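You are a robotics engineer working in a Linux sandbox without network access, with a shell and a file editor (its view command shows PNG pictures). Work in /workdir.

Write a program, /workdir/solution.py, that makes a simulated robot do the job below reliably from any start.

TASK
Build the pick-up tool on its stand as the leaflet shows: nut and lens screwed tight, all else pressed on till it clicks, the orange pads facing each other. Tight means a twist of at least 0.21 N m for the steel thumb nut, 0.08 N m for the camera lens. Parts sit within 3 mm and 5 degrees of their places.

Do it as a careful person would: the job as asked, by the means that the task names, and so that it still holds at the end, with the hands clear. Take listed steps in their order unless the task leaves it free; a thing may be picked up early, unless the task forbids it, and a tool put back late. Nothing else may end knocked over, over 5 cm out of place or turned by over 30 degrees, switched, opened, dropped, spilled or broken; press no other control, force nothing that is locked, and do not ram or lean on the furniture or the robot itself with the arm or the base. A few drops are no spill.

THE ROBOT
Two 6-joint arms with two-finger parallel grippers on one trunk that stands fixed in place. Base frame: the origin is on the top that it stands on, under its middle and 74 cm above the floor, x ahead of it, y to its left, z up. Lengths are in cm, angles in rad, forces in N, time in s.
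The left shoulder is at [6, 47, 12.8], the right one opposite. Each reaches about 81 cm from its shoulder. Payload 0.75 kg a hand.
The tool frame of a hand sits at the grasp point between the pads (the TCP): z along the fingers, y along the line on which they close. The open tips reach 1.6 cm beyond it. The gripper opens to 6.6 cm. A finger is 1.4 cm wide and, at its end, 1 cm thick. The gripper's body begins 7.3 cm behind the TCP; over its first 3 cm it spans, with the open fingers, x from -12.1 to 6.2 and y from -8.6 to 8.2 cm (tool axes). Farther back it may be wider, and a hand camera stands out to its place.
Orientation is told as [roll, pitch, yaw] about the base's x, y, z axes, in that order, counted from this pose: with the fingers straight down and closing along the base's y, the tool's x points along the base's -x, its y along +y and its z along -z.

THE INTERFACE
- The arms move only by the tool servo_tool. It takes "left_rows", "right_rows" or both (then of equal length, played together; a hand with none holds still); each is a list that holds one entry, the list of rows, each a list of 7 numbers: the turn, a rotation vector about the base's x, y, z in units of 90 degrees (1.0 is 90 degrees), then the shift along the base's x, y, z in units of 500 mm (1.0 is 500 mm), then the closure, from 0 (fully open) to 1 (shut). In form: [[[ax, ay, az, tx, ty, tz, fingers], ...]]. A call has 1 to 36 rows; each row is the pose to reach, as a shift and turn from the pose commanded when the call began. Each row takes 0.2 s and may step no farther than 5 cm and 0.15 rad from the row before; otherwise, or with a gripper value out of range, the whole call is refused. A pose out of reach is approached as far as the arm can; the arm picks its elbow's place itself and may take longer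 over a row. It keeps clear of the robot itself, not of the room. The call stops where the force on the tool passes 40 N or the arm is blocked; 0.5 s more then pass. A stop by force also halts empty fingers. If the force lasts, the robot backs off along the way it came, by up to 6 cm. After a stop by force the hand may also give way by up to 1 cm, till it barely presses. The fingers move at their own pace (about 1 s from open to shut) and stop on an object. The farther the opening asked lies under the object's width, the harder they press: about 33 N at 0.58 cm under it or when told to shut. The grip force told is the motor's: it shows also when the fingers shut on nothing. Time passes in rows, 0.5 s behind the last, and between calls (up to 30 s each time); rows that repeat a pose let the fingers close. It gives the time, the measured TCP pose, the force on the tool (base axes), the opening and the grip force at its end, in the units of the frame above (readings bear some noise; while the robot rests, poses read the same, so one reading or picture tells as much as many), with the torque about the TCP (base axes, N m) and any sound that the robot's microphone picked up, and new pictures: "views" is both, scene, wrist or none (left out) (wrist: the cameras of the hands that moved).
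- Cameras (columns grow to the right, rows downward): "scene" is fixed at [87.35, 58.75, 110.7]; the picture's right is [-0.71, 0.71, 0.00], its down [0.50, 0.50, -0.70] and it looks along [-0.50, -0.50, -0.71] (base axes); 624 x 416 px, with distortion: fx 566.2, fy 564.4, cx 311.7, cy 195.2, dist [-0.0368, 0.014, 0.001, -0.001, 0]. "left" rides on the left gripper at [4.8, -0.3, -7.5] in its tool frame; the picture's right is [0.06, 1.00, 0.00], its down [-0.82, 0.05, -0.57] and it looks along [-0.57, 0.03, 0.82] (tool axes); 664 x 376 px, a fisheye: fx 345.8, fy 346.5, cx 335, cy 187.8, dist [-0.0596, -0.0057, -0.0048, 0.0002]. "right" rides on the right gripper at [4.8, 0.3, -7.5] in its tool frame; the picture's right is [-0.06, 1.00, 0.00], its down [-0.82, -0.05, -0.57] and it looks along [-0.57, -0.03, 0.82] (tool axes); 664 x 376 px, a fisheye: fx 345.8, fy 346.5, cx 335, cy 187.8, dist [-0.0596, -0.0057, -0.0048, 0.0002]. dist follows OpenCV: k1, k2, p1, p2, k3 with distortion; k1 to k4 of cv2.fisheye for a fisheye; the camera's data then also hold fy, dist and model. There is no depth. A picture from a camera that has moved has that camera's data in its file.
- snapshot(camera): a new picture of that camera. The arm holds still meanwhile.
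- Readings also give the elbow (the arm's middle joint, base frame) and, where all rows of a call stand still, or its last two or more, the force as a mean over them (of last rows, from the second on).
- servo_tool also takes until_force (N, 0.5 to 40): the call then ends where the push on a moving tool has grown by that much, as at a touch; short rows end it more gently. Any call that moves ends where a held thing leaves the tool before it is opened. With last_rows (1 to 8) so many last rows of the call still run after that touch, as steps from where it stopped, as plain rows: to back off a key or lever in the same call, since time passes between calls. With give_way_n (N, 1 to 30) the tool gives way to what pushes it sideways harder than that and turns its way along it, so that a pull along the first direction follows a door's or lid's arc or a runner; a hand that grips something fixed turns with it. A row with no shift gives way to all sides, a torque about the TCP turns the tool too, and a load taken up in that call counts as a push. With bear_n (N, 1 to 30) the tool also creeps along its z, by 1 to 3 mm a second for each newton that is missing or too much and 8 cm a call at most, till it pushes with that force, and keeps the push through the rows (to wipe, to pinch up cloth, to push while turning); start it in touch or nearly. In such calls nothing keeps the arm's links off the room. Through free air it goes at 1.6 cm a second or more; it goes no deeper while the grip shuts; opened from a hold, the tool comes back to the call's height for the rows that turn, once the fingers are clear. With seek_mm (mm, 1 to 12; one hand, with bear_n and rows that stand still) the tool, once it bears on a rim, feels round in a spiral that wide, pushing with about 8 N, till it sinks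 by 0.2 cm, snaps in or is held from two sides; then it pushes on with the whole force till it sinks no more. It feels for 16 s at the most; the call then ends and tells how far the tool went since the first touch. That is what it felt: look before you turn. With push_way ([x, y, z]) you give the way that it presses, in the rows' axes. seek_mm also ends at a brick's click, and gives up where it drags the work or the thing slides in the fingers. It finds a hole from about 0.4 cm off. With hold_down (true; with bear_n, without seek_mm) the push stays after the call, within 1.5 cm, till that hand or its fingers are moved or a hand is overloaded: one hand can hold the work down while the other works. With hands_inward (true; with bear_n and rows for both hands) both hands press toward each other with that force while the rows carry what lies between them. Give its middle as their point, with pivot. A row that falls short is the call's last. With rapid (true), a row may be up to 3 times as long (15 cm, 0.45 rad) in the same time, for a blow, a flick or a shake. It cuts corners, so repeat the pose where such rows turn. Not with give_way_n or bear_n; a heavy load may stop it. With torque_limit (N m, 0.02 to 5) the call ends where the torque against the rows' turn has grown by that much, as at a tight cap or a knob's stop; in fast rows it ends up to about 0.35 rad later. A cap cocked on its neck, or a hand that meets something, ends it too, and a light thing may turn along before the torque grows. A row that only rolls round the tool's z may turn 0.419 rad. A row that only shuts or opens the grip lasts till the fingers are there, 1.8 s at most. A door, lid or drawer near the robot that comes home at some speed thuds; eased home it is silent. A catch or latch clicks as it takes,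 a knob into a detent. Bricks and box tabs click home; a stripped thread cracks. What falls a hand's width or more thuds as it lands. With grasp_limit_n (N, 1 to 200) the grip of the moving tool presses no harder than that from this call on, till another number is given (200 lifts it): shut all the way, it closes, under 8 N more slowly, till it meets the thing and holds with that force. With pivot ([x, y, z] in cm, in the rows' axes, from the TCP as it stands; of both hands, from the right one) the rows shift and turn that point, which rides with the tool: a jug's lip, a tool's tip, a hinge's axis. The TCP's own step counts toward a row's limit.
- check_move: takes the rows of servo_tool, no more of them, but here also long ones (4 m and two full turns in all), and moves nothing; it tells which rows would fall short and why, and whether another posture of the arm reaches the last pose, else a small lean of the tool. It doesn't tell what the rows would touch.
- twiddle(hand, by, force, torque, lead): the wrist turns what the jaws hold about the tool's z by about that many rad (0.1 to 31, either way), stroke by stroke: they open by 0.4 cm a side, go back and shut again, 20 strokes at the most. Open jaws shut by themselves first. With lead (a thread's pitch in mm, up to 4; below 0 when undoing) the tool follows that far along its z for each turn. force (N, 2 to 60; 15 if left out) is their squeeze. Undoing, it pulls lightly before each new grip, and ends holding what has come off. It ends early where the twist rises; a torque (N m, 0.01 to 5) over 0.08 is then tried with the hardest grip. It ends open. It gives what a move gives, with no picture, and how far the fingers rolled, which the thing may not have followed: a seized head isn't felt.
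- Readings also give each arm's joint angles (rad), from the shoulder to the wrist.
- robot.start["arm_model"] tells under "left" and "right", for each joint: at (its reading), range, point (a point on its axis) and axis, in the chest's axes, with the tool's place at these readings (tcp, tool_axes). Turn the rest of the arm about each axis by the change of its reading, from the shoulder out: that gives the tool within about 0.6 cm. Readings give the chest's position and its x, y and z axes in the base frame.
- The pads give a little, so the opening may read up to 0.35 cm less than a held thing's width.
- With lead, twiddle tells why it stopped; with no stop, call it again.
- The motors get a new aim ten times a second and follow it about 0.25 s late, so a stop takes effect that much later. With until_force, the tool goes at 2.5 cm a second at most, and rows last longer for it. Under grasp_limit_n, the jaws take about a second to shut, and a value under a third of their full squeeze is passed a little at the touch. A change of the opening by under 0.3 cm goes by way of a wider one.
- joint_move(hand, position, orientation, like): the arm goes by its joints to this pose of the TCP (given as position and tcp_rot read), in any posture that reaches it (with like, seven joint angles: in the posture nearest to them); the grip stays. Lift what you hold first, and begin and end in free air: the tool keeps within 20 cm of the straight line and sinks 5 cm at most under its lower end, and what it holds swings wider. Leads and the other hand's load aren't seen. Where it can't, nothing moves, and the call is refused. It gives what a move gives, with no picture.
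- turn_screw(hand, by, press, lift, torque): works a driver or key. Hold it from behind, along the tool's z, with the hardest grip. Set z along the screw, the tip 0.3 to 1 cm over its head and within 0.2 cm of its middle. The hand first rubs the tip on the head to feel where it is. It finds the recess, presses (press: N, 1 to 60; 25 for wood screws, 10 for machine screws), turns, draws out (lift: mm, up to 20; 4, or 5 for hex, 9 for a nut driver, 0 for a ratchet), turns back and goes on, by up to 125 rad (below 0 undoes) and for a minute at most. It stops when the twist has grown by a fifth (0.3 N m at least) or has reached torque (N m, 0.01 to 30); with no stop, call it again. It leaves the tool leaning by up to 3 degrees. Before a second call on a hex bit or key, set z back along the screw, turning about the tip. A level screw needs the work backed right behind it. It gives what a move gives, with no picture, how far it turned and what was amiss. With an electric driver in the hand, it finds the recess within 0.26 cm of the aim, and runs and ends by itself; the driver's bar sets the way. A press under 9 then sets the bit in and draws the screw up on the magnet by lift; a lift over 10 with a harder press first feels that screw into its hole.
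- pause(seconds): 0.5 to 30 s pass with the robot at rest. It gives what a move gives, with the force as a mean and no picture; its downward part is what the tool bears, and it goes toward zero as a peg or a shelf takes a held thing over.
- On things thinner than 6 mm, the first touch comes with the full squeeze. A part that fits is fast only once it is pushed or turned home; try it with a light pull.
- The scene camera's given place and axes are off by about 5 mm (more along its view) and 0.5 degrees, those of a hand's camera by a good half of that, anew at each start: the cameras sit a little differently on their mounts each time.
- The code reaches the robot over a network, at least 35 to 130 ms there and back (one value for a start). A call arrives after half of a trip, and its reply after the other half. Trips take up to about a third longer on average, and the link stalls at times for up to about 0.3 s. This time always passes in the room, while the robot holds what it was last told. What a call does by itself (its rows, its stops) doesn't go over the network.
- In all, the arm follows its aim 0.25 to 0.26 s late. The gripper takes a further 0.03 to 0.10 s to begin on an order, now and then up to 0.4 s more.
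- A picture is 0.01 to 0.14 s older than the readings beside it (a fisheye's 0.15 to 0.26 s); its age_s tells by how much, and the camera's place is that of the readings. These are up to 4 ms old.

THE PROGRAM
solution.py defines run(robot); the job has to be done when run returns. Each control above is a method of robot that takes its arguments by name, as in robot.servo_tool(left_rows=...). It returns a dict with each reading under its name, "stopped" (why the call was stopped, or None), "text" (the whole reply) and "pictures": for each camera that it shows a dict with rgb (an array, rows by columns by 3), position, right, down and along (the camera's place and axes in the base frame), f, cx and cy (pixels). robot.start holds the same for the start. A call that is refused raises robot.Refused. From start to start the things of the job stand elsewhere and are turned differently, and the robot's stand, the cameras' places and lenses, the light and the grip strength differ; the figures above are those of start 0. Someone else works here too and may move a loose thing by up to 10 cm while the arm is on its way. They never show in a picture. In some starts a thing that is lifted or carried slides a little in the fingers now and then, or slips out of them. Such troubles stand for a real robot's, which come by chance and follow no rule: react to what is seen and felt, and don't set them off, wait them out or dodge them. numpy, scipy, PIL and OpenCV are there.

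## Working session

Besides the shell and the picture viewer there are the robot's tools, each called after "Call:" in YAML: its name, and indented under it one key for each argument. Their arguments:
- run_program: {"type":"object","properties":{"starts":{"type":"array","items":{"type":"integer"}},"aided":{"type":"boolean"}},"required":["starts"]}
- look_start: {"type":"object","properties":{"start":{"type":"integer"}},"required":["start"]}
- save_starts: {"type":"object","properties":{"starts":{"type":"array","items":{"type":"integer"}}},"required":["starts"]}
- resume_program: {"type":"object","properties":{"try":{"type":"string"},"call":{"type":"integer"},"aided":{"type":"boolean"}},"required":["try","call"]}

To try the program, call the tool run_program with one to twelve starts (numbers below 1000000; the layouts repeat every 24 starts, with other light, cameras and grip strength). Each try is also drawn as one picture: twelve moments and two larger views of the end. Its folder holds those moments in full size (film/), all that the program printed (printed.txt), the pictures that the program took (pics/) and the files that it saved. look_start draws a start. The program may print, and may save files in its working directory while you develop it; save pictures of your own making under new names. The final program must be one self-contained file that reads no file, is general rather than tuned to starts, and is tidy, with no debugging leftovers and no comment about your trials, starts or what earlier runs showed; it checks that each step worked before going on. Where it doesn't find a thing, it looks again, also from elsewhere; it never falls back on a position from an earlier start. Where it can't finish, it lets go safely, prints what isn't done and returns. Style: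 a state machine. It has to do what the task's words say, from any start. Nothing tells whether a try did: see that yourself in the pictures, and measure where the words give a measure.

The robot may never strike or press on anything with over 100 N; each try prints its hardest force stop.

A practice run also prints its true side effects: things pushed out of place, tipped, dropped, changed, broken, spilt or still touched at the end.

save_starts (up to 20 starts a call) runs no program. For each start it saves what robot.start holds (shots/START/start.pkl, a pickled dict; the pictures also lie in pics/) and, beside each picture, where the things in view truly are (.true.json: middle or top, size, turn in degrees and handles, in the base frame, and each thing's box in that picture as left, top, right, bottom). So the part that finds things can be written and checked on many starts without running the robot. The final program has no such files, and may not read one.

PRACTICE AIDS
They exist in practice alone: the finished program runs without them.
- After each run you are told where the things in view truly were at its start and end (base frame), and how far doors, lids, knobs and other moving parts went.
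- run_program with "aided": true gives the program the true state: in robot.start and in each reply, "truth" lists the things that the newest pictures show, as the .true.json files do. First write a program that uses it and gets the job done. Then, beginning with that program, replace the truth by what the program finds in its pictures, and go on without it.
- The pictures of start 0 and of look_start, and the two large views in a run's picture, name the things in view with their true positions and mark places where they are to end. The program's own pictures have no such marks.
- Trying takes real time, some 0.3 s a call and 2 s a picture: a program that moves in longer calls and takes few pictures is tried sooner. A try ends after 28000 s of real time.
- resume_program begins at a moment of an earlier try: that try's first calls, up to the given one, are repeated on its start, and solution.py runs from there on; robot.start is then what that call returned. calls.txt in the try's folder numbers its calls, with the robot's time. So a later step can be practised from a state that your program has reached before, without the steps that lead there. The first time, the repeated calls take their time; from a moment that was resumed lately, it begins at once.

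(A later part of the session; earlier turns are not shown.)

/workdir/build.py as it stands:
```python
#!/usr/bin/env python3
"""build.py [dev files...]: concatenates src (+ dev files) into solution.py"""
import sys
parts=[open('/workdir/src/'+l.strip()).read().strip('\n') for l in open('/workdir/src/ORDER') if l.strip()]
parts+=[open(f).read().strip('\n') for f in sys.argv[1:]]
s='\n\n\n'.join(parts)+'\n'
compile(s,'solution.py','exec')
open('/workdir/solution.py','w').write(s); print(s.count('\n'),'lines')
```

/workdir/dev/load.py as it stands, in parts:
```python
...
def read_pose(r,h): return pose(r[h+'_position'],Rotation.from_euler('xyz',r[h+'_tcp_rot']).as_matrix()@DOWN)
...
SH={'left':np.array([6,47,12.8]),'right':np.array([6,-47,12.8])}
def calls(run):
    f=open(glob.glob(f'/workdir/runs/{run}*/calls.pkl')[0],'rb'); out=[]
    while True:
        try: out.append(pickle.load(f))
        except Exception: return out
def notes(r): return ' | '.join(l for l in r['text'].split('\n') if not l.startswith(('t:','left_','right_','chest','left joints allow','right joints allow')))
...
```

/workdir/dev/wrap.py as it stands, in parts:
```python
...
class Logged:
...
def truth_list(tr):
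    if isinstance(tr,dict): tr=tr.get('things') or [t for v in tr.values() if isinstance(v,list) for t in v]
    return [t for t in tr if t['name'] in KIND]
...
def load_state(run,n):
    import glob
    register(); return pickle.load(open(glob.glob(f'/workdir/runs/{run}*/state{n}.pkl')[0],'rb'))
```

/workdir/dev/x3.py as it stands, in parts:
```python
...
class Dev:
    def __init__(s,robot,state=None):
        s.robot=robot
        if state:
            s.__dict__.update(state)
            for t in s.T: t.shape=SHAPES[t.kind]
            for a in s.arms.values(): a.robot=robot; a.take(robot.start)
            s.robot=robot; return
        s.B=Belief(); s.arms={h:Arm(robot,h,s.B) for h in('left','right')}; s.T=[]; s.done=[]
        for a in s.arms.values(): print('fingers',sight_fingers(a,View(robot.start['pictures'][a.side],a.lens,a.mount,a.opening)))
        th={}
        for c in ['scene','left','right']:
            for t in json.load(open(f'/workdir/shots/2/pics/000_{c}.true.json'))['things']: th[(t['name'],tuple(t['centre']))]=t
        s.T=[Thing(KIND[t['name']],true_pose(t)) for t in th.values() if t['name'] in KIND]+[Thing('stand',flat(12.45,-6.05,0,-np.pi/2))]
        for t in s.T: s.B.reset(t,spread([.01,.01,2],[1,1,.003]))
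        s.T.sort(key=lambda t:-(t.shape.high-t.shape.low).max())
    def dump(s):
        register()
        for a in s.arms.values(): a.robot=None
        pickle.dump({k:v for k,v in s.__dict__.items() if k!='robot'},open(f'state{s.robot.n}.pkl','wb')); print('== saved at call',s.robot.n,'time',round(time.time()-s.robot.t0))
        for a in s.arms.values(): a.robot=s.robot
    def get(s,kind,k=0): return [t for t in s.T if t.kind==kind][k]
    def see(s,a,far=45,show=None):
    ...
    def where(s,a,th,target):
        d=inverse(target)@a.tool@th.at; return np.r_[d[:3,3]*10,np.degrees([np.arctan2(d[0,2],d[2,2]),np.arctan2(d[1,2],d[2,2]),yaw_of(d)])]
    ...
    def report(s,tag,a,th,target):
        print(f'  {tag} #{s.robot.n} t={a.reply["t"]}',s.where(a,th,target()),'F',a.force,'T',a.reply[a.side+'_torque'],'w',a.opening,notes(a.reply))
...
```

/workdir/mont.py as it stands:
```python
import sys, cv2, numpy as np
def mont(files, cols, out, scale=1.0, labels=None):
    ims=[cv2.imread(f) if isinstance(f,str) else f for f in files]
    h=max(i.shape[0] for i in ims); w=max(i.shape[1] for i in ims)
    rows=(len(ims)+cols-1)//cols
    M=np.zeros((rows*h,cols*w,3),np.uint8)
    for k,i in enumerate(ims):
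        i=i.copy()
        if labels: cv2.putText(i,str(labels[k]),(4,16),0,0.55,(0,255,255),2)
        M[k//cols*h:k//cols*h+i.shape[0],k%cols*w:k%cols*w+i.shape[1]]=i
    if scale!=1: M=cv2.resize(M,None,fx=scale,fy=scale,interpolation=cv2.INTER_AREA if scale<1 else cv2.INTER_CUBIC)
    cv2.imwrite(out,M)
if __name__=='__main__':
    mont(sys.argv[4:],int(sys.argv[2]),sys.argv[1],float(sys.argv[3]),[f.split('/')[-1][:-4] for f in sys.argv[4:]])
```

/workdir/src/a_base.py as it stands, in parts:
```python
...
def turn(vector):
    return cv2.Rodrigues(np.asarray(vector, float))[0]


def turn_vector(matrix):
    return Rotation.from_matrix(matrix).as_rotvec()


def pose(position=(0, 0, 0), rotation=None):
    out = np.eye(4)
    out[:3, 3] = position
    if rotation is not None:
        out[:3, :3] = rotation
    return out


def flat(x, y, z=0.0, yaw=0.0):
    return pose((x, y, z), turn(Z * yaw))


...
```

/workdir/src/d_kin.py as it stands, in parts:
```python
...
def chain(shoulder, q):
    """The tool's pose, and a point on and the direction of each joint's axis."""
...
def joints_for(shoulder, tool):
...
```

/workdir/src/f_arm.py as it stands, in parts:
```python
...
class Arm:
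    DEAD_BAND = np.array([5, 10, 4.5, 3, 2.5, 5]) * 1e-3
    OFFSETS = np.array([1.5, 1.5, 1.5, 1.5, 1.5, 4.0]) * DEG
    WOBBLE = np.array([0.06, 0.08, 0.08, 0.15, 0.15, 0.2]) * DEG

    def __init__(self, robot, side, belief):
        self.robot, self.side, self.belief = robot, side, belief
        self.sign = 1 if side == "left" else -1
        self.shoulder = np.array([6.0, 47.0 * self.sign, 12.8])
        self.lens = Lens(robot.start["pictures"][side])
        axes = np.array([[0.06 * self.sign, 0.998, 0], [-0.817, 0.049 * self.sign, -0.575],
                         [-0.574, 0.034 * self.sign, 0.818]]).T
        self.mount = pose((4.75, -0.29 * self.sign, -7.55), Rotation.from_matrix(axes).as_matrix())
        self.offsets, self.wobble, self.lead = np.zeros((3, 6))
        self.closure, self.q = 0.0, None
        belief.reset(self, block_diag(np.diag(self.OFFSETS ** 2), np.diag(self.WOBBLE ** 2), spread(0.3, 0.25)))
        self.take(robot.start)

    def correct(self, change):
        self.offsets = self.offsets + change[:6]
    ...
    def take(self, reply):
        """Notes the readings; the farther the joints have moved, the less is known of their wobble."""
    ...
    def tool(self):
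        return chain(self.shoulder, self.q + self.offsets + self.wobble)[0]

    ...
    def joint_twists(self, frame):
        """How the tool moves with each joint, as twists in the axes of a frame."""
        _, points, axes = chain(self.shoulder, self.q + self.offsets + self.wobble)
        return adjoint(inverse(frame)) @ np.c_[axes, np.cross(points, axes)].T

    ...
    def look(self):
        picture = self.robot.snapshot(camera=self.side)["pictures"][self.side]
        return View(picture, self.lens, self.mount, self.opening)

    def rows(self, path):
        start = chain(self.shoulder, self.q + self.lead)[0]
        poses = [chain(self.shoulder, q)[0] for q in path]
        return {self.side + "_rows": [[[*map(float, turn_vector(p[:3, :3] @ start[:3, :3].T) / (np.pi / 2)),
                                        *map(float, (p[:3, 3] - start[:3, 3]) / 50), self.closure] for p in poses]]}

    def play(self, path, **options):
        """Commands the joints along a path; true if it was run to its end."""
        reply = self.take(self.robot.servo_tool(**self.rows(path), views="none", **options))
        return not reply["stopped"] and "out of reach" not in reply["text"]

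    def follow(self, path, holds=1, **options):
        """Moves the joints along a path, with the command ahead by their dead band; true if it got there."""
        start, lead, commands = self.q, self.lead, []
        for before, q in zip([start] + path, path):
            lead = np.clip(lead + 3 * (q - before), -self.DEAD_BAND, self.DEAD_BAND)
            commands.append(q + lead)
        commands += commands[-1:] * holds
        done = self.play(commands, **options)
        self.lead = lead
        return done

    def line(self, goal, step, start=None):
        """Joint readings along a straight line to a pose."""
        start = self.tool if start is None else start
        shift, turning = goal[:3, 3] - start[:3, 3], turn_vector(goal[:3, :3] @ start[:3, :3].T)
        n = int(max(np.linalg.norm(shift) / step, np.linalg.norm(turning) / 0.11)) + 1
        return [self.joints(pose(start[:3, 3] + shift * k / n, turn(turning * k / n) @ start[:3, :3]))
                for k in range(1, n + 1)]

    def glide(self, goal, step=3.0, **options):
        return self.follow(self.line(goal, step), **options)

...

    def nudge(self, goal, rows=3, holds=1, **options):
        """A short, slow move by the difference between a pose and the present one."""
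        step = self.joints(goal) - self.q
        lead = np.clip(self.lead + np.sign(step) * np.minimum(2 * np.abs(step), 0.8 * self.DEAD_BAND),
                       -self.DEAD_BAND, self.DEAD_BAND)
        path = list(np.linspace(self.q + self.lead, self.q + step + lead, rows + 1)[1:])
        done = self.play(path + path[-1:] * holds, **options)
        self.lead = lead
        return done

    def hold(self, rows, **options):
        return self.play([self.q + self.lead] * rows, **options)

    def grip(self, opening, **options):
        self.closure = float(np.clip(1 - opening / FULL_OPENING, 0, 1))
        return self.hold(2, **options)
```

View /workdir/runs/016_start2/film.png

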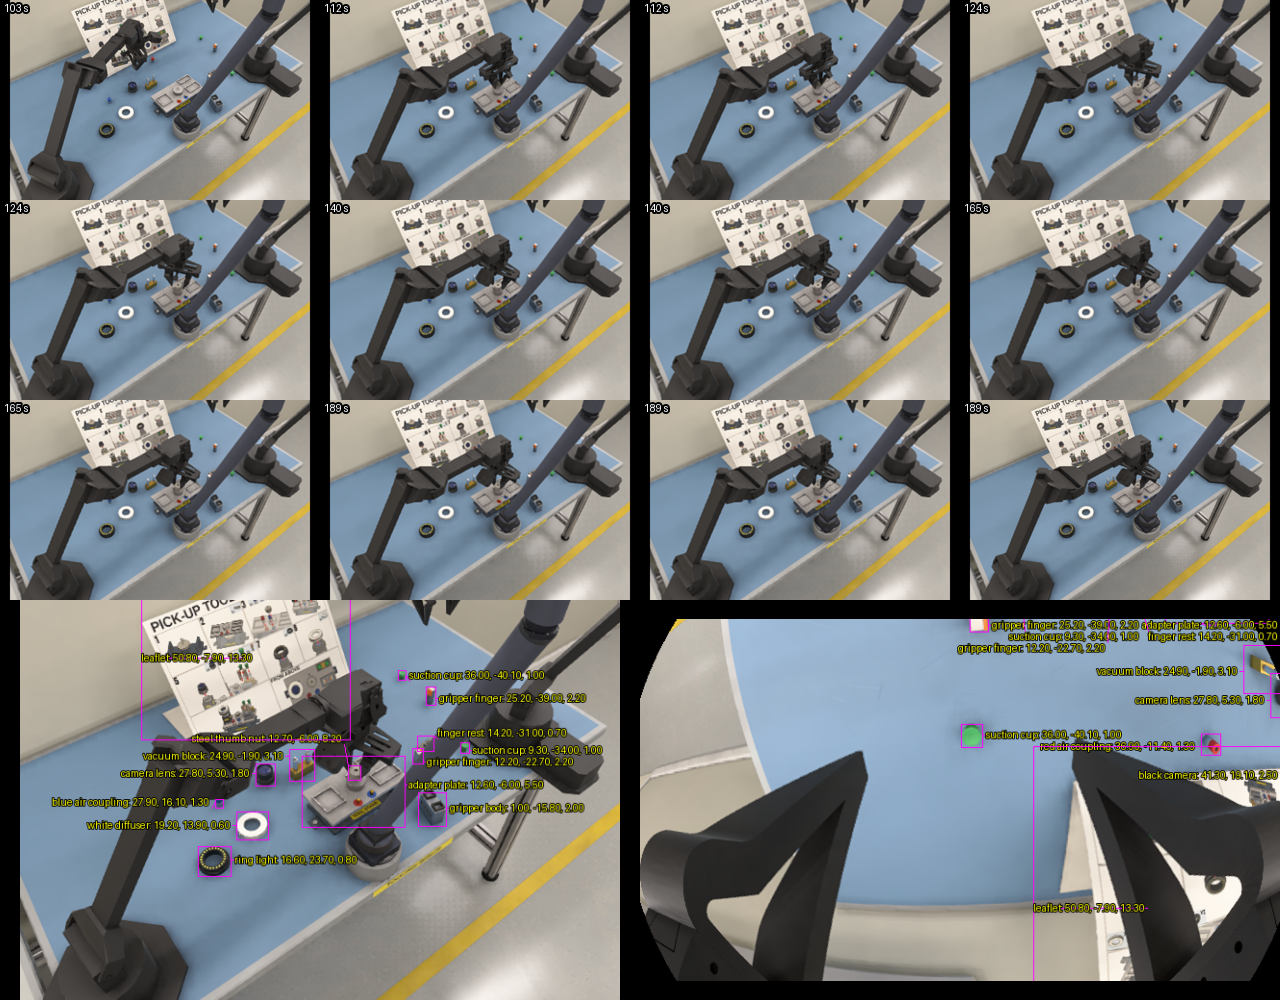

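```bash
cd /workdir && python3 -c "
exec(open('dev/load.py').read())
C=calls('016')
for n,name,kw,r in C:
    if name=='twiddle': print(n,kw); print(r['text']); print()
" | head -80
```

```text
73 {'hand': 'left', 'by': 1, 'force': 15, 'torque': 0.26, 'lead': 1.0}
t: 123.6
left_position: [13.26, -5.43, 9.63]
left_tcp_rot: [-0.005, 0.012, -1.082]
left_wrist_force: [0.1, -6.9, 2.2]
left_mean force: [-0.15, -4.96, 1.95]
left_torque: [0.11, 0.0, 0.07]
left_gripper_width: 4.15
left_grasp_force: 0.0
left_joint angles: [1.429, 0.67, 0.0, 1.0, 0.009, 1.482, 0.346]
left_elbow: [9.41, 23.9, 32.66]
right_position: [28.45, -39.76, 22.44]
right_tcp_rot: [-0.015, -0.031, 0.002]
right_wrist_force: [0.2, -0.9, -0.3]
right_mean force: [0.42, 0.1, -0.02]
right_torque: [0.04, 0.05, 0.03]
right_gripper_width: 6.62
right_grasp_force: 0.1
right_joint angles: [0.332, -0.424, 0.0, 2.0, -0.024, 1.541, 0.332]
right_elbow: [-0.39, -49.45, 42.77]
chest position: [0.02, -0.01, 12.79]
chest axes: [[1.0, 0.0, 0.0], [0.0, 1.0, 0.0], [0.0, 0.0, 1.0]]
fingers rolled: 0.995
strokes: 1

75 {'hand': 'left', 'by': 3, 'force': 15, 'torque': 0.26, 'lead': 1.0}
t: 140.0
left_position: [12.95, -4.98, 9.64]
left_tcp_rot: [0.011, -0.024, 1.805]
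left_wrist_force: [-2.2, 12.6, -2.5]
left_mean force: [-1.43, 10.48, -1.84]
left_torque: [-0.11, 0.04, 0.13]
left_gripper_width: 4.22
left_grasp_force: 0.2
left_joint angles: [1.433, 0.658, 0.0, 1.021, 0.012, 1.484, -3.047]
left_elbow: [9.28, 23.93, 32.78]
right_position: [28.45, -39.76, 22.45]
right_tcp_rot: [-0.015, -0.031, 0.0]
right_wrist_force: [-0.9, 0.2, -0.1]
right_mean force: [0.27, 0.13, -0.13]
right_torque: [-0.02, -0.02, 0.05]
right_gripper_width: 6.62
right_grasp_force: 0.1
right_joint angles: [0.332, -0.424, 0.0, 2.0, -0.024, 1.541, 0.332]
right_elbow: [-0.39, -49.45, 42.77]
chest position: [0.02, -0.01, 12.79]
chest axes: [[1.0, 0.0, 0.0], [0.0, 1.0, 0.0], [0.0, 0.0, 1.0]]
fingers rolled: 2.985
strokes: 3

77 {'hand': 'left', 'by': 6, 'force': 15, 'torque': 0.26, 'lead': 1.0}
t: 165.2
left_position: [12.96, -5.03, 9.66]
left_tcp_rot: [-0.004, -0.023, 1.791]
left_wrist_force: [1.5, -6.3, 2.0]
left_torque: [0.06, 0.25, 0.01]
left_gripper_width: 2.69
left_grasp_force: 16.0
left_joint angles: [1.438, 0.66, 0.0, 1.018, -0.002, 1.485, -3.054]
left_elbow: [8.89, 24.21, 32.78]
right_position: [28.44, -39.76, 22.45]
right_tcp_rot: [-0.015, -0.031, 0.0]
right_wrist_force: [0.3, -0.8, -0.2]
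right_torque: [0.0, 0.0, -0.01]
right_gripper_width: 6.62
right_grasp_force: 0.2
right_joint angles: [0.332, -0.424, 0.0, 2.0, -0.024, 1.541, 0.332]
right_elbow: [-0.39, -49.45, 42.77]
chest position: [0.02, -0.01, 12.79]
chest axes: [[1.0, 0.0, 0.0], [0.0, 1.0, 0.0], [0.0, 0.0, 1.0]]
fingers rolled: 0.052
strokes: 3
stopped: the arm has no room for the strokes

79 {'hand': 'left', 'by': 12, 'force': 15, 'torque': 0.26, 'lead': 1.0}
t: 189.3
left_position: [12.93, -4.96, 9.65]
left_tcp_rot: [-0.018, -0.028, 1.785]
left_wrist_force: [0.2, 5.5, 0.8]
left_torque: [-0.16, 0.13, 0.05]
```

```bash
cd /workdir && cat > dev/x3a.py <<'EOF'
def roll(a,angle,step=.4,holds=1,**o):
    n=int(abs(angle)/step)+1
    path=[a.q+a.lead+np.r_[0,0,0,0,0,angle*k/n] for k in range(1,n+1)]
    return a.play(path+path[-1:]*holds,**o)
def tr(robot,a,name):
    a.look(); print('   ',[(t['name'],t['centre'],t['yaw'],t['tilt'],t['foot_top_z']) for t in truth_list(robot.truth) if name in t['name']])
def run(robot):
    robot=Logged(robot,69); s=Dev(robot,load_state('016',69))
    a=s.arms['left']; th=s.get('plate'); nut=s.get('nut')
    tg=lambda: th.at@flat(0,0,2.4)
    a.hold(3,bear_n=10,seek_mm=4); s.report('seek',a,nut,tg); print(a.q)
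    tr(robot,a,'nut'); s.dump()
    for i in range(7):
        roll(a,2.4,bear_n=4,torque_limit=.3); s.report('roll',a,nut,tg); print(a.q)
        tr(robot,a,'nut')
        a.grip(3.9); roll(a,-1.35-a.q[5]); a.grip(0); s.report('regrip',a,nut,tg)
EOF
python3 build.py dev/wrap.py dev/x3.py dev/x3a.py
```

```text
985 lines
```

Call:
resume_program:
  try: "016_start2"
  call: 69
  aided: true

```text
start 2: the program ran to its end; ended at 169 s after 37 calls; force stops 2, the hardest at 49 N; side effects: tool plate is still touched; picture: runs/017_start2/film.png
truly, at the start (base frame, cm): adapter plate middle [4.2, 18.1, 1.2], turned -98.0 degrees; steel thumb nut middle [34.8, -1.5, 1.0], turned 118.0 degrees; red air coupling middle [36.9, -11.4, 1.3], turned 116.0 degrees; blue air coupling middle [27.9, 16.1, 1.3], turned 130.0 degrees; black camera middle [41.3, 19.1, 2.5], turned -55.0 degrees; camera lens middle [27.8, 5.3, 1.8], turned -47.0 degrees; ring light middle [16.6, 23.7, 0.8], turned -102.0 degrees; white diffuser middle [19.2, 13.9, 0.6], turned -22.0 degrees; gripper body middle [1.0, -15.8, 2.0], turned 166.0 degrees; vacuum block middle [24.9, -1.9, 3.1], turned 93.0 degrees; gripper finger middle [25.2, -39.0, 2.2], turned 92.0 degrees; suction cup middle [9.3, -34.0, 1.0], turned -90.0 degrees; gripper finger middle [12.2, -22.7, 2.2], turned -109.0 degrees; suction cup middle [36.0, -40.1, 1.0], turned 149.0 degrees; leaflet middle [50.8, -7.9, 13.3], turned -88.0 degrees; finger rest middle [14.2, -31.0, 0.7], turned -90.0 degrees
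truly, at the end (base frame, cm): adapter plate middle [12.7, -6.1, 5.5], turned -89.0 degrees; steel thumb nut middle [12.7, -6.0, 8.1], turned 161.0 degrees; red air coupling middle [36.9, -11.4, 1.3], turned 116.0 degrees; black camera middle [41.3, 19.1, 2.5], turned -55.0 degrees; camera lens middle [27.8, 5.3, 1.8], turned -47.0 degrees; ring light middle [16.6, 23.7, 0.8], turned -102.0 degrees; white diffuser middle [19.2, 13.9, 0.6], turned -22.0 degrees; gripper body middle [1.0, -15.8, 2.0], turned 166.0 degrees; vacuum block middle [24.9, -1.9, 3.1], turned 93.0 degrees; gripper finger middle [25.2, -39.0, 2.2], turned 92.0 degrees; suction cup middle [9.3, -34.0, 1.0], turned -90.0 degrees; gripper finger middle [12.2, -22.7, 2.2], turned -109.0 degrees; suction cup middle [36.0, -40.1, 1.0], turned 149.0 degrees; finger rest middle [14.2, -31.0, 0.7], turned -90.0 degrees; leaflet middle [50.8, -7.9, 13.3], turned -88.0 degrees

  roll #77 t=129.6 [ -1.39  -3.14  -8.86  -0.79   1.61 -80.01] F [ 3.  -7.5  0. ] T [-0.1, -0.16, -0.41] w 3.76 stopped in row 3 (left hand): the torque grew by the amount asked; the commanded pose is now the measured one
[-1.43  0.68  1.05 -0.03  1.43 -0.86]
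    [('steel thumb nut', [12.7, -6.0, 8.2], 89.0, 0, [7.3, 9.2])]
  regrip #81 t=133.6 [ -0.75  -9.83  -8.37  -0.75   1.55 -52.28] F [-1.7  8.6 -0.1] T [-0.25, 0.08, -0.11] w 3.64 
  roll #82 t=135.2 [ -17.25  -23.65  -15.09    3.44    3.53 -109.32] F [-0.2  4.2  0. ] T [0.03, 0.02, -0.1] w 0.0 stopped in row 4 (left hand): the held thing left the tool; the commanded pose is now the measured one
[-1.45  0.67  1.08 -0.06  1.47 -0.37]
    [('steel thumb nut', [12.7, -6.0, 8.2], 95.0, 0, [7.3, 9.2])]
  regrip #86 t=139.7 [-16.94 -25.06 -13.99   3.5    2.58 -53.18] F [-1.4 13.1 -1.3] T [0.09, 0.08, -0.07] w 0.0 
  roll #87 t=141.4 [ -27.56  -15.23  -14.38    6.58    3.48 -136.85] F [ 1.7 -7.   0.9] T [0.09, -0.08, -0.09] w 0.0 stopped in row 6 (left hand): the torque grew by the amount asked; the commanded pose is now the measured one
[-1.44  0.68  1.07 -0.06  1.53  0.13]
    [('steel thumb nut', [12.7, -6.0, 8.2], 60.0, 0, [7.3, 9.2])]
  regrip #91 t=145.9 [-26.87 -22.35 -12.24   6.4    2.28 -53.23] F [-3.7 17.3 -2.6] T [-0.12, 0.01, -0.05] w 0.01 
  roll #92 t=148.7 [-30.48   9.42 -13.99   8.17   1.63 172.59] F [ 5.8  1.9 10.3] T [-0.08, 0.07, 0.28] w 0.01 
[-1.4   0.7   1.04 -0.03  1.57  1.03]
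    [('steel thumb nut', [12.7, -6.0, 8.2], -6.0, 0, [7.2, 9.1])]
  regrip #96 t=153.3 [-41.34  -5.84  -7.69  11.04   2.73 -52.6 ] F [-0.9  3.4  0.2] T [0.09, 0.11, -0.1] w 0.0 stops so far: 1, the hardest at 49 N
  roll #97 t=155.3 [-48.71   5.33 -14.34  13.     2.74 171.74] F [ 0.3  4.5 10. ] T [-0.56, 0.13, 0.38] w 0.0 stops so far: 1, the hardest at 49 N
[-1.4   0.7   1.04 -0.04  1.64  1.04]
    [('steel thumb nut', [12.7, -6.0, 8.2], -14.0, 0, [7.2, 9.1])]
  regrip #101 t=160.3 [-31.13 -34.21 -18.25   9.69   4.16 -55.28] F [-7.9 -4.7 -0.4] T [-0.75, -0.15, -0.28] w 0.69 stops so far: 1, the hardest at 49 N
  roll #102 t=163.8 [-35.86 -29.43 -19.21   7.43   2.98 168.06] F [ -6.4 -12.4   6.7] T [-0.06, -0.25, 0.11] w 0.68 stops so far: 1, the hardest at 49 N
[-1.47  0.65  1.13 -0.07  1.5   1.06]
    [('steel thumb nut', [12.7, -6.0, 8.2], -84.0, 0, [7.2, 9.1])]
  regrip #106 t=168.8 [-24.98 -35.8  -16.98   6.81   3.25 -90.32] F [ 0.3 -1.8  1.3] T [0.1, -0.04, 0.04] w 0.66 stops so far: 2, the hardest at 49 N
```

```bash
cd /workdir && head -12 runs/017_start2/printed.txt; python3 -c "
exec(open('dev/load.py').read())
C=calls('017')
for n,name,kw,r in C[:10]:
    if name=='servo_tool': print(n,{k:v for k,v in kw.items() if 'rows' not in k}, r['t'],r['left_position'],r['left_tcp_rot'],r['left_wrist_force'],r['left_torque'],notes(r))
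"
```

```text
  seek #70 t=121.8 [  0.48   1.37   4.77  -3.31  -0.3  -52.5 ] F [-0.6  4.  -2.3] T [0.06, -0.04, 0.01] w 2.67 the left tool went since the first touch: [0.24, 0.23, -0.66] | stopped in row 3 (left hand): it sank and bears again, or is held from two sides; the commanded pose is now the measured one
[-1.43  0.64  1.08 -0.01  1.4  -1.35]
    [('steel thumb nut', [12.7, -6.0, 8.3], -136.0, 0, [7.3, 9.2])]
== saved at call 71 time 15
  roll #72 t=123.9 [  0.58   0.58   4.02  -1.91   0.59 170.51] F [-2.6 13.8  8.8] T [-0.02, 0.29, 0.21] w 2.66 
[-1.43  0.65  1.06 -0.04  1.41  1.05]
    [('steel thumb nut', [12.7, -6.0, 8.2], 87.0, 0, [7.3, 9.2])]
  regrip #76 t=128.5 [  0.69  -3.28  -6.72  -1.28   1.19 -52.57] F [-2.   8.5  2.2] T [-0.03, -0.08, -0.06] w 3.76 
  roll #77 t=129.6 [ -1.39  -3.14  -8.86  -0.79   1.61 -80.01] F [ 3.  -7.5  0. ] T [-0.1, -0.16, -0.41] w 3.76 stopped in row 3 (left hand): the torque grew by the amount asked; the commanded pose is now the measured one
[-1.43  0.68  1.05 -0.03  1.43 -0.86]
    [('steel thumb nut', [12.7, -6.0, 8.2], 89.0, 0, [7.3, 9.2])]
  regrip #81 t=133.6 [ -0.75  -9.83  -8.37  -0.75   1.55 -52.28] F [-1.7  8.6 -0.1] T [-0.25, 0.08, -0.11] w 3.64 
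70 {'views': 'none', 'bear_n': 10, 'seek_mm': 4} 121.8 [13.36, -5.25, 9.16] [-0.025, 0.0, -0.082] [-0.6, 4.0, -2.3] [0.06, -0.04, 0.01] the left tool went since the first touch: [0.24, 0.23, -0.66] | stopped in row 3 (left hand): it sank and bears again, or is held from two sides; the commanded pose is now the measured one
72 {'views': 'none', 'bear_n': 4, 'torque_limit': 0.3} 123.9 [12.88, -5.46, 9.12] [-0.002, -0.042, -2.475] [-2.6, 13.8, 8.8] [-0.02, 0.29, 0.21] 
74 {'views': 'none'} 125.1 [13.08, -5.42, 8.23] [-0.009, -0.024, -2.483] [-1.6, 8.1, 3.1] [0.0, 0.07, 0.17] 
75 {'views': 'none'} 127.3 [12.93, -5.4, 8.07] [0.006, 0.03, -0.085] [-2.1, 1.7, 2.6] [0.09, 0.12, -0.11] 
76 {'views': 'none'} 128.5 [12.95, -5.36, 8.05] [0.007, 0.03, -0.085] [-2.0, 8.5, 2.2] [-0.03, -0.08, -0.06] 
77 {'views': 'none', 'bear_n': 4, 'torque_limit': 0.3} 129.6 [12.94, -5.28, 7.84] [-0.009, 0.035, -0.564] [3.0, -7.5, 0.0] [-0.1, -0.16, -0.41] stopped in row 3 (left hand): the torque grew by the amount asked; the commanded pose is now the measured one
```

```bash
cd /workdir && cat > dev/t13.py <<'EOF'
exec(open('/workdir/dev/load.py').read())
rows={h:[] for h in SH}
for run in ['008','009','010','011']:
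    C=calls(run); print(run,len(C),C[0][0])
    if C[0][0]!=0: continue
    cmd={h:read_pose(C[0][3],h) for h in SH}
    for n,name,kw,r in C[1:]:
        if name!='servo_tool': continue
        for h in SH:
            if h+'_rows' in kw:
                row=kw[h+'_rows'][0][-1]
                cmd[h]=pose(cmd[h][:3,3]+np.array(row[3:6])*50,turn(np.array(row[:3])*np.pi/2)@cmd[h][:3,:3])
                if r['stopped'] or 'out of reach' in r['text'] or 'bear_n' in kw: cmd[h]=cmd[h]*np.nan if not r['stopped'] else read_pose(r,h); continue
                if np.isnan(cmd[h]).any(): continue
                q=joints_for(SH[h],read_pose(r,h)); qc=joints_for(SH[h],cmd[h])
                T,P,A=chain(SH[h],q)
                F=np.array(r[h+'_wrist_force']); M=np.array(r[h+'_torque'])
                tau=np.array([A[i]@(M+np.cross((T[:3,3]-P[i])/100,F)) for i in range(6)])
                rows[h].append(np.r_[(qc-q)*1e3,tau,int(run),n])
for h in SH:
    D=np.array(rows[h]); print(h,len(D))
    for j in range(6):
        p=np.polyfit(D[:,j],D[:,6+j],1); res=D[:,6+j]-np.polyval(p,D[:,j])
        print(j,'Kp Nm/rad',round(p[0]*1e3,1),'off',round(p[1],3),'res',round(res.std(),3),'range mrad',D[:,j].min().round(1),D[:,j].max().round(1),'tau sd',D[:,6+j].std().round(3))
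print(np.array(rows['left'])[-25:])
EOF
python3 dev/t13.py
```

```text
008 128 0
009 144 0
010 16 0
011 44 0
left 223
0 Kp Nm/rad -35.1 off -0.149 res 0.232 range mrad -16.5 15.6 tau sd 0.286
1 Kp Nm/rad -103.6 off 0.266 res 1.053 range mrad -37.7 44.1 tau sd 1.508
2 Kp Nm/rad -158.8 off -1.928 res 1.56 range mrad -31.7 26.2 tau sd 2.089
3 Kp Nm/rad 2.6 off -0.017 res 0.157 range mrad -17.5 32.5 tau sd 0.157
4 Kp Nm/rad -10.8 off 0.063 res 1.175 range mrad -43.9 11.6 tau sd 1.177
5 Kp Nm/rad -11.2 off -0.099 res 0.068 range mrad -38.6 13.1 tau sd 0.097
right 68
0 Kp Nm/rad -18.5 off 0.194 res 0.277 range mrad -10.0 20.6 tau sd 0.296
1 Kp Nm/rad -9.4 off 0.348 res 0.665 range mrad -32.3 21.2 tau sd 0.672
2 Kp Nm/rad -76.6 off 0.384 res 2.149 range mrad -26.9 40.2 tau sd 2.356
3 Kp Nm/rad 1.5 off 0.079 res 0.147 range mrad -26.3 16.3 tau sd 0.148
4 Kp Nm/rad -13.4 off -0.184 res 1.539 range mrad -62.0 -3.0 tau sd 1.548
5 Kp Nm/rad -8.7 off 0.119 res 0.076 range mrad -12.1 29.2 tau sd 0.099
[[  4.45   5.41 -16.13  10.16  -1.6    2.34  -0.43   1.21   2.7   -0.3    1.2   -0.14   9.   142.  ]
 [  3.73   7.01 -17.3   10.11  -2.06   1.64  -0.16   1.02   3.34  -0.11   1.75  -0.13   9.   143.  ]
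 [-15.6   -1.78   1.57  13.8   -4.84  -3.91   0.69  -0.15  -2.65   0.36  -1.55  -0.1   10.     2.  ]
 [  8.41  -4.3   -8.02   0.71 -26.68  10.61  -0.35   0.87   3.68  -0.24   2.12  -0.13  10.     4.  ]
 [-12.38 -10.73   3.22  22.22 -20.19 -21.1    0.63   0.86   3.99  -0.06   2.4    0.12  10.     6.  ]
 [ -2.72  -4.79  12.48   5.96  -8.21 -12.87  -0.66  -0.03  -2.61  -0.34  -1.63   0.19  10.     8.  ]
 [-16.11  -5.33   4.96  16.05 -10.07  -4.43   0.67  -0.17  -2.66   0.34  -1.53  -0.11  11.     2.  ]
 [  7.89  -5.16  -5.93   0.63 -27.59  13.12  -0.32   0.7    3.05  -0.15   1.87  -0.14  11.     4.  ]
 [-11.41 -10.15   1.94  20.64 -18.92 -19.56   0.6    0.83   3.95  -0.07   2.51   0.11  11.     6.  ]
 [ -4.4   -2.83   8.4    9.4   -4.81 -17.13  -0.18  -0.31  -2.23  -0.04  -1.04   0.06  11.     8.  ]
 [ -2.75   6.1   -6.95  10.01   3.55  -1.84   0.27  -1.73  -1.47   0.08  -0.24  -0.03  11.    16.  ]
 [ -8.8    5.14 -29.36  14.88   4.28   4.    -0.14   1.39   4.01   0.01   2.93  -0.14  11.    18.  ]
 [-16.54  26.11  -2.39  17.72 -21.34 -25.55   0.36  -1.27  -1.5    0.37  -0.11   0.1   11.    20.  ]
 [-10.31  21.49  -8.55  18.09  -5.87 -24.44   0.33  -1.33  -1.86   0.37  -0.36   0.14  11.    22.  ]
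 [  0.48  16.43  -7.61  18.96  -8.08 -16.41  -0.12  -0.41   0.38  -0.16   0.42  -0.03  11.    24.  ]
 [ -2.21  22.96   5.78  21.82 -29.62 -21.53  -0.38  -3.78  -3.15  -0.54   0.16   0.06  11.    25.  ]
 [-15.58  44.07  11.92  32.53 -43.91 -38.59   0.53  -9.69  -5.36  -0.43   1.89   0.4   11.    26.  ]
 [ -6.29  23.87  -0.28  22.58 -15.9  -25.15  -0.24  -3.44  -1.25  -0.09   0.96   0.07  11.    27.  ]
 [ -6.29  23.87  -0.28  22.58 -15.9  -25.15  -0.16  -3.55  -1.58  -0.01   0.81   0.03  11.    28.  ]
 [ -4.92  -9.03 -18.31  16.96  -8.37 -17.23   0.44   3.25   2.6    0.43  -0.25   0.13  11.    29.  ]
 [ -0.65 -37.7  -12.1   15.83  -2.78  -0.47  -0.43   0.87  -4.73  -0.16  -5.31  -0.12  11.    31.  ]
 [ -5.13 -32.3  -22.13  14.42   3.52  -0.7    0.16   1.28  -4.26  -0.04  -4.76  -0.12  11.    33.  ]
 [ -9.51 -18.16 -18.46  15.13  -0.71  -3.34   0.28   1.62  -1.1    0.08  -1.93  -0.14  11.    35.  ]
 [ -9.36  -4.33 -21.12  16.02   6.4   -5.68   0.54   0.06  -0.96   0.12  -0.89   0.01  11.    36.  ]
 [ -3.44   0.16 -28.89  14.85   5.88  -6.07   0.49   2.79   5.5    0.23   3.68   0.11  11.    37.  ]]
```

```bash
cd /workdir && cat > dev/t13.py <<'EOF'
exec(open('/workdir/dev/load.py').read())
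rows={h:[] for h in SH}
for run in ['008','009','010','011']:
    C=calls(run)
    cmd={h:read_pose(C[0][3],h) for h in SH}
    for n,name,kw,r in C[1:]:
        if name!='servo_tool': continue
        for h in SH:
            if h+'_rows' in kw:
                row=kw[h+'_rows'][0][-1]
                cmd[h]=pose(cmd[h][:3,3]+np.array(row[3:6])*50,turn(np.array(row[:3])*np.pi/2)@cmd[h][:3,:3])
                if r['stopped'] or 'out of reach' in r['text'] or 'bear_n' in kw: cmd[h]=cmd[h]*np.nan if not r['stopped'] else read_pose(r,h); continue
                if np.isnan(cmd[h]).any(): continue
                q=joints_for(SH[h],read_pose(r,h)); qc=joints_for(SH[h],cmd[h])
                T,P,A=chain(SH[h],q)
                F=np.array(r.get(h+'_mean force',r[h+'_wrist_force'])); M=np.array(r[h+'_torque'])
                tf=np.array([A[i]@np.cross((T[:3,3]-P[i])/100,F) for i in range(6)]); tm=A@M
                rows[h].append(np.r_[(qc-q)*1e3,tf,tm,int(run),n])
np.set_printoptions(precision=3)
for h in SH:
    D=np.array(rows[h]); print(h,len(D))
    ok=np.diff(D[:,-1])<3; ok&=np.diff(D[:,-1])>0
    d=np.diff(D,axis=0)[ok]
    for j in range(6):
        Xm=d[:,[6+j,12+j]]; c=np.linalg.lstsq(Xm,d[:,j],rcond=None)[0]
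        Xa=d[:,6:18]; ca=np.linalg.lstsq(Xa,d[:,j],rcond=None)[0]
        print(j,'mrad per Nm (F part, M part)',c,'res',(d[:,j]-Xm@c).std().round(2),'of',d[:,j].std().round(2),' all',(d[:,j]-Xa@ca).std().round(2), ca.round(1))
EOF
python3 dev/t13.py
```

```text
left 223
0 mrad per Nm (F part, M part) [-5.453  0.963] res 4.24 of 4.62  all 3.47 [ -21.3   -3.7    5.5   37.2   -6.1   -0.  -220.6   98.    98.    -2.2 -197.7 -219.5]
1 mrad per Nm (F part, M part) [ -3.01  -10.941] res 6.06 of 6.67  all 4.25 [  -3.9   -4.2   -0.1    8.9    4.1    0.  -262.1  -34.3  -34.3    6.9   67.6 -249.6]
2 mrad per Nm (F part, M part) [ -2.29  -11.038] res 4.56 of 6.21  all 4.18 [  12.3    0.    -3.9  -30.3    2.9    0.   217.4 -140.7 -140.7   10.8  269.   206.5]
3 mrad per Nm (F part, M part) [  0.519 -18.003] res 4.47 of 4.76  all 3.84 [ 18.4   2.1  -3.1 -36.9   3.    0.  220.4 -29.9 -29.9  -6.9  58.7 220.2]
4 mrad per Nm (F part, M part) [ -0.841 -10.725] res 5.81 of 5.92  all 5.38 [   4.8    1.9   -1.3   -4.4    0.5   -0.  -253.5   54.7   54.7   10.1 -114.1 -244.8]
5 mrad per Nm (F part, M part) [ -0.    -41.721] res 4.53 of 6.0  all 3.81 [ -25.    -1.7    3.6   52.3   -3.9   -0.   -83.9  137.9  137.9  -10.7 -271.2 -119.6]
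right 68
0 mrad per Nm (F part, M part) [-5.207 -3.796] res 7.05 of 7.28  all 6.17 [  17.8    0.8    1.6  -45.9   -3.1   -0.  -178.2  212.2  212.2    6.9 -405.9 -180.8]
1 mrad per Nm (F part, M part) [-0.136  0.172] res 11.44 of 11.44  all 8.61 [  28.2   -7.4    4.2  -70.3   -0.8   -0.  -143.2  181.7  181.7   -4.2 -352.2 -164.6]
2 mrad per Nm (F part, M part) [ -1.952 -14.816] res 10.44 of 11.46  all 9.4 [ -31.     6.3  -12.8   72.2   14.6    0.   -42.4 -388.4 -388.4    7.   755.1  -12.6]
3 mrad per Nm (F part, M part) [  6.258 -34.442] res 10.32 of 10.88  all 8.67 [ -49.5    6.5  -12.3  109.4   16.9    0.   150.9 -735.4 -735.4  -22.8 1449.8  151.3]
4 mrad per Nm (F part, M part) [-0.959  5.056] res 11.64 of 11.81  all 10.63 [  18.9   -1.5   -0.5  -48.7    0.4    0.  -228.2   34.2   34.2   -2.8  -61.2 -260.7]
5 mrad per Nm (F part, M part) [ -0.    -49.166] res 6.98 of 8.65  all 5.39 [  17.9    4.8   -5.2  -37.5    6.3   -0.  -102.2  310.   310.    13.7 -598.3 -151. ]
```

```bash
cd /workdir && python3 - <<'EOF'
import re
s=open('src/f_arm.py').read()
a=s.index('    def rows(self, path):'); b=s.index('    def line(self, goal')
s=s[:a]+'''    def rows(self, path):
        start = chain(self.shoulder, self.aim)[0]
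        poses = [chain(self.shoulder, q)[0] for q in path]
        return {self.side + "_rows": [[[*map(float, turn_vector(p[:3, :3] @ start[:3, :3].T) / (np.pi / 2)),
                                        *map(float, (p[:3, 3] - start[:3, 3]) / 50), self.closure] for p in poses]]}

    def play(self, path, **options):
        """Moves the joints' aim along a path; true if it was run to its end."""
        reply = self.take(self.robot.servo_tool(**self.rows(path), views="none", **options))
        done = not reply["stopped"] and "out of reach" not in reply["text"]
        self.aim = path[-1] if done else self.q
        return done

    def follow(self, path, holds=1, **options):
        """Moves the joints along a path in free air, with the aim ahead by their dead band."""
        self.aim = self.q + self.lead
        aims = []
        for before, q in zip([self.q] + path, path):
            self.lead = np.clip(self.lead + 3 * (q - before), -self.DEAD_BAND, self.DEAD_BAND)
            aims.append(q + self.lead)
        return self.play(aims + aims[-1:] * holds, **options)

    def load(self, force):
        """How far the aim must be from the joints for the tool to push with this force."""
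        return self.joint_twists(pose(self.tool[:3, 3]))[3:].T @ force / 100 / self.STIFFNESS

    def ramp(self, aim, rows, holds=1, **options):
        return self.play(list(np.linspace(self.aim, aim, rows + 1)[1:]) + [aim] * holds, **options)

'''+s[b:]
a=s.index('    def nudge('); b=s.index('    def hold(')
s=s[:a]+s[b:]
s=s.replace("return self.play([self.q + self.lead] * rows, **options)","return self.play([self.aim] * rows, **options)")
s=s.replace("    OFFSETS =","    STIFFNESS = np.array([43, 265, 227, 10.4, 37, 10.4])\n    OFFSETS =")
s=s.replace("        self.take(robot.start)\n","        self.take(robot.start)\n        self.aim = self.q\n")
open('src/f_arm.py','w').write(s)
s=open('dev/x3.py').read()
s=s.replace("a.robot=robot; a.take(robot.start)\n","a.robot=robot; a.take(robot.start); a.__dict__.setdefault('aim',a.q+a.lead)\n")
open('dev/x3.py','w').write(s)
EOF
cat > dev/x3a.py <<'EOF'
def roll(a,angle,step=.4,holds=1,extra=0,**o):
    n=int(abs(angle)/step)+1
    return a.ramp(a.aim+np.r_[0,0,0,0,0,angle]+extra,n,holds,**o)
def tr(robot,a,name):
    a.look(); print('   ',[(t['name'],t['centre'],t['yaw'],t['tilt'],t['foot_top_z']) for t in truth_list(robot.truth) if name in t['name']])
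def run(robot):
    robot=Logged(robot,69); s=Dev(robot,load_state('016',69))
    a=s.arms['left']; th=s.get('plate'); nut=s.get('nut')
    tg=lambda: th.at@flat(0,0,2.4)
    def rep(tag): s.report(tag,a,nut,tg); print('        lag',((a.aim-a.q)*1e3).round(1))
    for k in range(4):
        d=s.where(a,nut,tg()); t=tg(); g=a.tool; g[:3,3]+=t[:3,:3]@(np.r_[-d[:2],3-d[2]]/10)
        a.glide(g,.12); rep('down')
        if s.where(a,nut,tg())[2]<9: break
        s.see(a,20,['nut']); rep('seen')
        g=a.tool; g[2,3]+=.6; a.lead=a.aim-a.q; a.glide(g,.15); rep('up')
    tr(robot,a,'nut')
    for F in (5,10,20,0):
        a.ramp(a.q+a.load(-Z*F)+a.DEAD_BAND*np.sign(a.load(-Z))*(F>0)*[0,1,1,0,0,0],4,2); rep(f'push{F}')
    s.dump()
    base=a.aim.copy()
    for i in range(8):
        roll(a,2.8,extra=a.load(-Z*5)); rep('roll')
        a.ramp(np.r_[base[:5],a.aim[5]],1,0); a.grip(3.9); tr(robot,a,'nut'); roll(a,-2.8); a.grip(0,grasp_limit_n=15); rep('regrip')
    s.dump()
EOF
python3 build.py dev/wrap.py dev/x3.py dev/x3a.py
```

```text
993 lines
```

Call:
resume_program:
  try: "016_start2"
  call: 69
  aided: true

```text
start 2: the program ran to its end; ended at 217 s after 65 calls; force stops 0; side effects: none; picture: runs/018_start2/film.png
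truly, at the start (base frame, cm): adapter plate middle [4.2, 18.1, 1.2], turned -98.0 degrees; steel thumb nut middle [34.8, -1.5, 1.0], turned 118.0 degrees; red air coupling middle [36.9, -11.4, 1.3], turned 116.0 degrees; blue air coupling middle [27.9, 16.1, 1.3], turned 130.0 degrees; black camera middle [41.3, 19.1, 2.5], turned -55.0 degrees; camera lens middle [27.8, 5.3, 1.8], turned -47.0 degrees; ring light middle [16.6, 23.7, 0.8], turned -102.0 degrees; white diffuser middle [19.2, 13.9, 0.6], turned -22.0 degrees; gripper body middle [1.0, -15.8, 2.0], turned 166.0 degrees; vacuum block middle [24.9, -1.9, 3.1], turned 93.0 degrees; gripper finger middle [25.2, -39.0, 2.2], turned 92.0 degrees; suction cup middle [9.3, -34.0, 1.0], turned -90.0 degrees; gripper finger middle [12.2, -22.7, 2.2], turned -109.0 degrees; suction cup middle [36.0, -40.1, 1.0], turned 149.0 degrees; leaflet middle [50.8, -7.9, 13.3], turned -88.0 degrees; finger rest middle [14.2, -31.0, 0.7], turned -90.0 degrees
truly, at the end (base frame, cm): adapter plate middle [12.6, -6.0, 5.5], turned -88.0 degrees; steel thumb nut middle [20.8, -3.0, 1.0], turned 49.0 degrees; red air coupling middle [36.9, -11.4, 1.3], turned 116.0 degrees; blue air coupling middle [27.9, 16.1, 1.3], turned 130.0 degrees; black camera middle [41.3, 19.1, 2.5], turned -55.0 degrees; camera lens middle [27.8, 5.3, 1.8], turned -47.0 degrees; ring light middle [16.6, 23.7, 0.8], turned -102.0 degrees; white diffuser middle [19.2, 13.9, 0.6], turned -22.0 degrees; gripper body middle [1.0, -15.8, 2.0], turned 166.0 degrees; vacuum block middle [25.2, -1.9, 3.1], turned 94.0 degrees; gripper finger middle [25.2, -39.0, 2.2], turned 92.0 degrees; suction cup middle [9.3, -34.0, 1.0], turned -90.0 degrees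; gripper finger middle [12.2, -22.7, 2.2], turned -109.0 degrees; suction cup middle [36.0, -40.1, 1.0], turned 149.0 degrees; finger rest middle [14.2, -31.0, 0.7], turned -90.0 degrees; leaflet middle [50.8, -7.9, 13.3], turned -88.0 degrees
  -52.29] F [ 2.2 -6.  -2.6] T [-0.11, -0.07, -0.13] w 0.0 
        lag [-4.2  1.9  8.9 -3.4  1.2  1.3]
  roll #99 t=161.7 [ -3.72   8.94  10.18   3.67   0.56 148.1 ] F [-2.2 19.1 -4.1] T [-0.09, 0.03, 0.12] w 0.0 
        lag [ -15.   -71.9  169.2   22.5 -173.9    2.9]
    [('steel thumb nut', [20.8, -3.0, 1.0], 49.0, 0, [0.0, 1.9])]
  regrip #104 t=169.1 [  1.21   4.51   9.02  -3.03  -0.1  -52.17] F [ 1.8 -7.4 -1.1] T [-0.09, 0.0, -0.12] w 0.0 
        lag [-5.3  5.7  1.9 -1.9  2.   2. ]
  roll #105 t=171.3 [ -5.09   9.34  10.4    3.64   0.42 147.93] F [-2.  20.  -2.7] T [-0.12, 0.04, 0.16] w 0.0 
        lag [ -15.1  -64.5  156.4   20.3 -168.    -0.3]
    [('steel thumb nut', [20.8, -3.0, 1.0], 49.0, 0, [0.0, 1.9])]
  regrip #110 t=178.5 [  2.91   5.33   8.25  -3.22  -0.31 -52.18] F [  2.4 -15.5   0.5] T [0.08, 0.06, 0.03] w 0.03 
        lag [-5.1  1.2  7.1 -5.2  5.2  2.5]
  roll #111 t=180.7 [ -4.72   8.79  10.02   3.69   0.22 148.11] F [-2.1 19.2 -3.4] T [-0.09, 0.02, 0.14] w 0.03 
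        lag [ -12.5  -66.4  158.8   16.4 -168.6    5.5]
    [('steel thumb nut', [20.8, -3.0, 1.0], 49.0, 0, [0.0, 1.9])]
  regrip #116 t=188.1 [  3.55   4.2    9.13  -3.19   0.03 -52.22] F [  3.5 -18.5   0.7] T [0.1, -0.07, -0.06] w 0.01 
        lag [-5.3 -1.8 15.5  0.7 -1.5  0.7]
  roll #117 t=190.3 [ -4.98   9.74   9.8    3.65   0.42 147.93] F [-3.7 19.  -3. ] T [-0.1, 0.02, 0.13] w 0.01 
        lag [ -15.8  -65.4  156.2   20.4 -166.8   -1. ]
    [('steel thumb nut', [20.8, -3.0, 1.0], 49.0, 0, [0.0, 1.9])]
  regrip #122 t=197.7 [  1.96   3.81   9.25  -3.21  -0.19 -52.29] F [ 1.  -4.  -2.5] T [-0.13, -0.02, -0.11] w 0.0 
        lag [-3.3  6.1  1.8 -3.2  5.1  2.1]
  roll #123 t=199.8 [ -4.5    7.57   9.8    3.55   0.54 148.1 ] F [-3.1 18.3 -2.6] T [-0.11, 0.04, 0.15] w 0.0 
        lag [ -12.6  -65.   155.4   22.4 -165.     5. ]
    [('steel thumb nut', [20.8, -3.0, 1.0], 49.0, 0, [0.0, 1.9])]
  regrip #128 t=207.2 [  0.75   4.09   8.54  -3.11  -0.32 -52.18] F [  3.2 -11.3  -0.4] T [0.11, 0.06, -0.12] w 0.02 
        lag [-3.1  9.4 -6.3 -5.7  8.5  4.6]
  roll #129 t=209.4 [ -3.94   9.01   9.61   3.47   0.4  148.11] F [-2.  17.8 -1.7] T [-0.05, 0.08, 0.15] w 0.02 
        lag [ -14.2  -66.8  158.2   19.9 -164.3    3.6]
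    [('steel thumb nut', [20.8, -3.0, 1.0], 49.0, 0, [0.0, 1.9])]
  regrip #134 t=216.9 [  1.49   4.55   8.92  -2.93  -0.23 -52.05] F [ 0.4 -0.7 -3.6] T [-0.09, 0.01, 0.05] w 0.0 
        lag [-4.3  3.1  6.2 -4.4 -1.1  5.3]
== saved at call 134 time 108
```

```bash
cd /workdir && head -40 runs/018_start2/printed.txt
```

```text
  down #70 t=117.1 [  1.81  -1.03  11.81  -0.89   0.11 -52.65] F [  1.  -12.2   9.2] T [0.25, -0.04, 0.04] w 2.62 
        lag [ 7.3 17.3  9.1 -2.9 -3.7  5.8]
  see 71 nut:0.69 stan:0.00 plat:0.58
  truth [('steel thumb nut', [12.5, -6.2, 8.9], -137.0, 1, [7.9, 9.8])]
  seen #71 t=117.1 [  1.66  -1.1   11.61  -0.79   0.19 -52.66] F [  1.  -12.2   9.2] T [0.25, -0.04, 0.04] w 2.62 
        lag [ 7.3 17.3  9.1 -2.9 -3.7  5.8]
  up #72 t=119.1 [  0.1   -0.35  15.76  -0.27   0.24 -52.63] F [-1.1  3.2 -3.5] T [-0.1, -0.09, 0.12] w 2.62 
        lag [ 3.4  2.6 -5.2 -3.1 -3.   3.7]
  down #73 t=122.0 [  1.84   0.05  11.48  -1.51   0.1  -52.68] F [-0.3 -5.1  8.1] T [0.19, -0.02, 0.15] w 2.62 
        lag [ 5.3 27.4  1.7 -3.   4.5  4.8]
  see 74 nut:0.69 stan:0.00 plat:0.61
  truth [('steel thumb nut', [12.6, -6.2, 8.9], -137.0, 2, [7.9, 9.9])]
  seen #74 t=122.0 [  1.88  -0.01  11.66  -1.51   0.11 -52.71] F [-0.3 -5.1  8.1] T [0.19, -0.02, 0.15] w 2.62 
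        lag [ 5.3 27.4  1.7 -3.   4.5  4.8]
  up #75 t=123.9 [  1.55  -0.11  16.94  -1.45   0.16 -52.8 ] F [-1.5 10.2 -4.4] T [-0.1, -0.03, 0.09] w 2.62 
        lag [ 4.8  5.3 -7.2 -2.3  3.8  3.1]
  down #76 t=127.1 [  3.31   0.19  11.63  -2.57   0.01 -52.74] F [  1.8 -13.8   7.1] T [0.19, -0.09, 0.05] w 2.62 
        lag [ 5.5 12.4 17.3 -3.3 -4.6  6.9]
  see 77 nut:0.71 stan:0.00 plat:0.62
  truth [('steel thumb nut', [12.7, -6.3, 8.9], -137.0, 3, [7.8, 9.9])]
  seen #77 t=127.1 [  3.18   0.34  11.8   -2.51   0.02 -52.74] F [  1.8 -13.8   7.1] T [0.19, -0.09, 0.05] w 2.62 
        lag [ 5.5 12.4 17.3 -3.3 -4.6  6.9]
  up #78 t=129.0 [  2.5    0.44  15.06  -2.27   0.1  -52.72] F [-0.8  5.4 -5.9] T [-0.09, -0.03, -0.07] w 2.62 
        lag [ 4.3  2.4 -9.5 -2.   5.4  4.5]
  down #79 t=132.0 [  4.16   0.62  11.86  -3.63  -0.02 -52.68] F [  2.5 -17.8   1.7] T [0.11, -0.01, -0.13] w 2.62 
        lag [ 3.7 -0.9 17.5 -2.3 -1.1  3.5]
  see 80 nut:0.71 stan:0.00 plat:0.62
  truth [('steel thumb nut', [12.7, -6.4, 8.9], -137.0, 4, [7.8, 10.0])]
  seen #80 t=132.0 [  3.96   0.72  11.99  -3.56  -0.03 -52.69] F [  2.5 -17.8   1.7] T [0.11, -0.01, -0.13] w 2.62 
        lag [ 3.7 -0.9 17.5 -2.3 -1.1  3.5]
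  up #81 t=133.9 [  5.17   1.    21.5   -3.8   -0.01 -52.61] F [-0.8  0.2 -7.1] T [-0.12, -0.01, 0.07] w 2.62 
        lag [ 3.1 -8.9  7.1 -1.6 -5.2  4.8]
    [('steel thumb nut', [12.7, -6.5, 9.8], -137.0, 4, [8.7, 10.9])]
  push5 #83 t=135.8 [  5.86   1.1   20.12  -3.99  -0.11 -52.62] F [ 1.2 -7.3  2.4] T [0.08, -0.03, 0.05] w 2.62 
        lag [ 0.5 19.9  7.1 -2.2  9.7  0.5]
  push10 #84 t=137.6 [  3.58   0.94  16.15  -3.46  -0.05 -52.61] F [ 0.2 -2.5  3.4] T [0.12, 0.0, -0.07] w 2.62 
        lag [-0.2 29.8  6.3 -2.1  7.  -0.2]
  push20 #85 t=139.3 [  0.16   1.28   5.62  -2.47   0.07 -52.6 ] F [ 1.3 -8.2  9.2] T [0.34, 0.08, -0.05] w 2.66 
        lag [-1.4 43.2 10.  -4.  18.  -1.6]
  push0 #86 t=141.1 [  0.3    0.98   8.22  -2.58   0.08 -52.59] F [-0.8  4.7 -5.7] T [-0.07, -0.01, 0.03] w 2.64 
```

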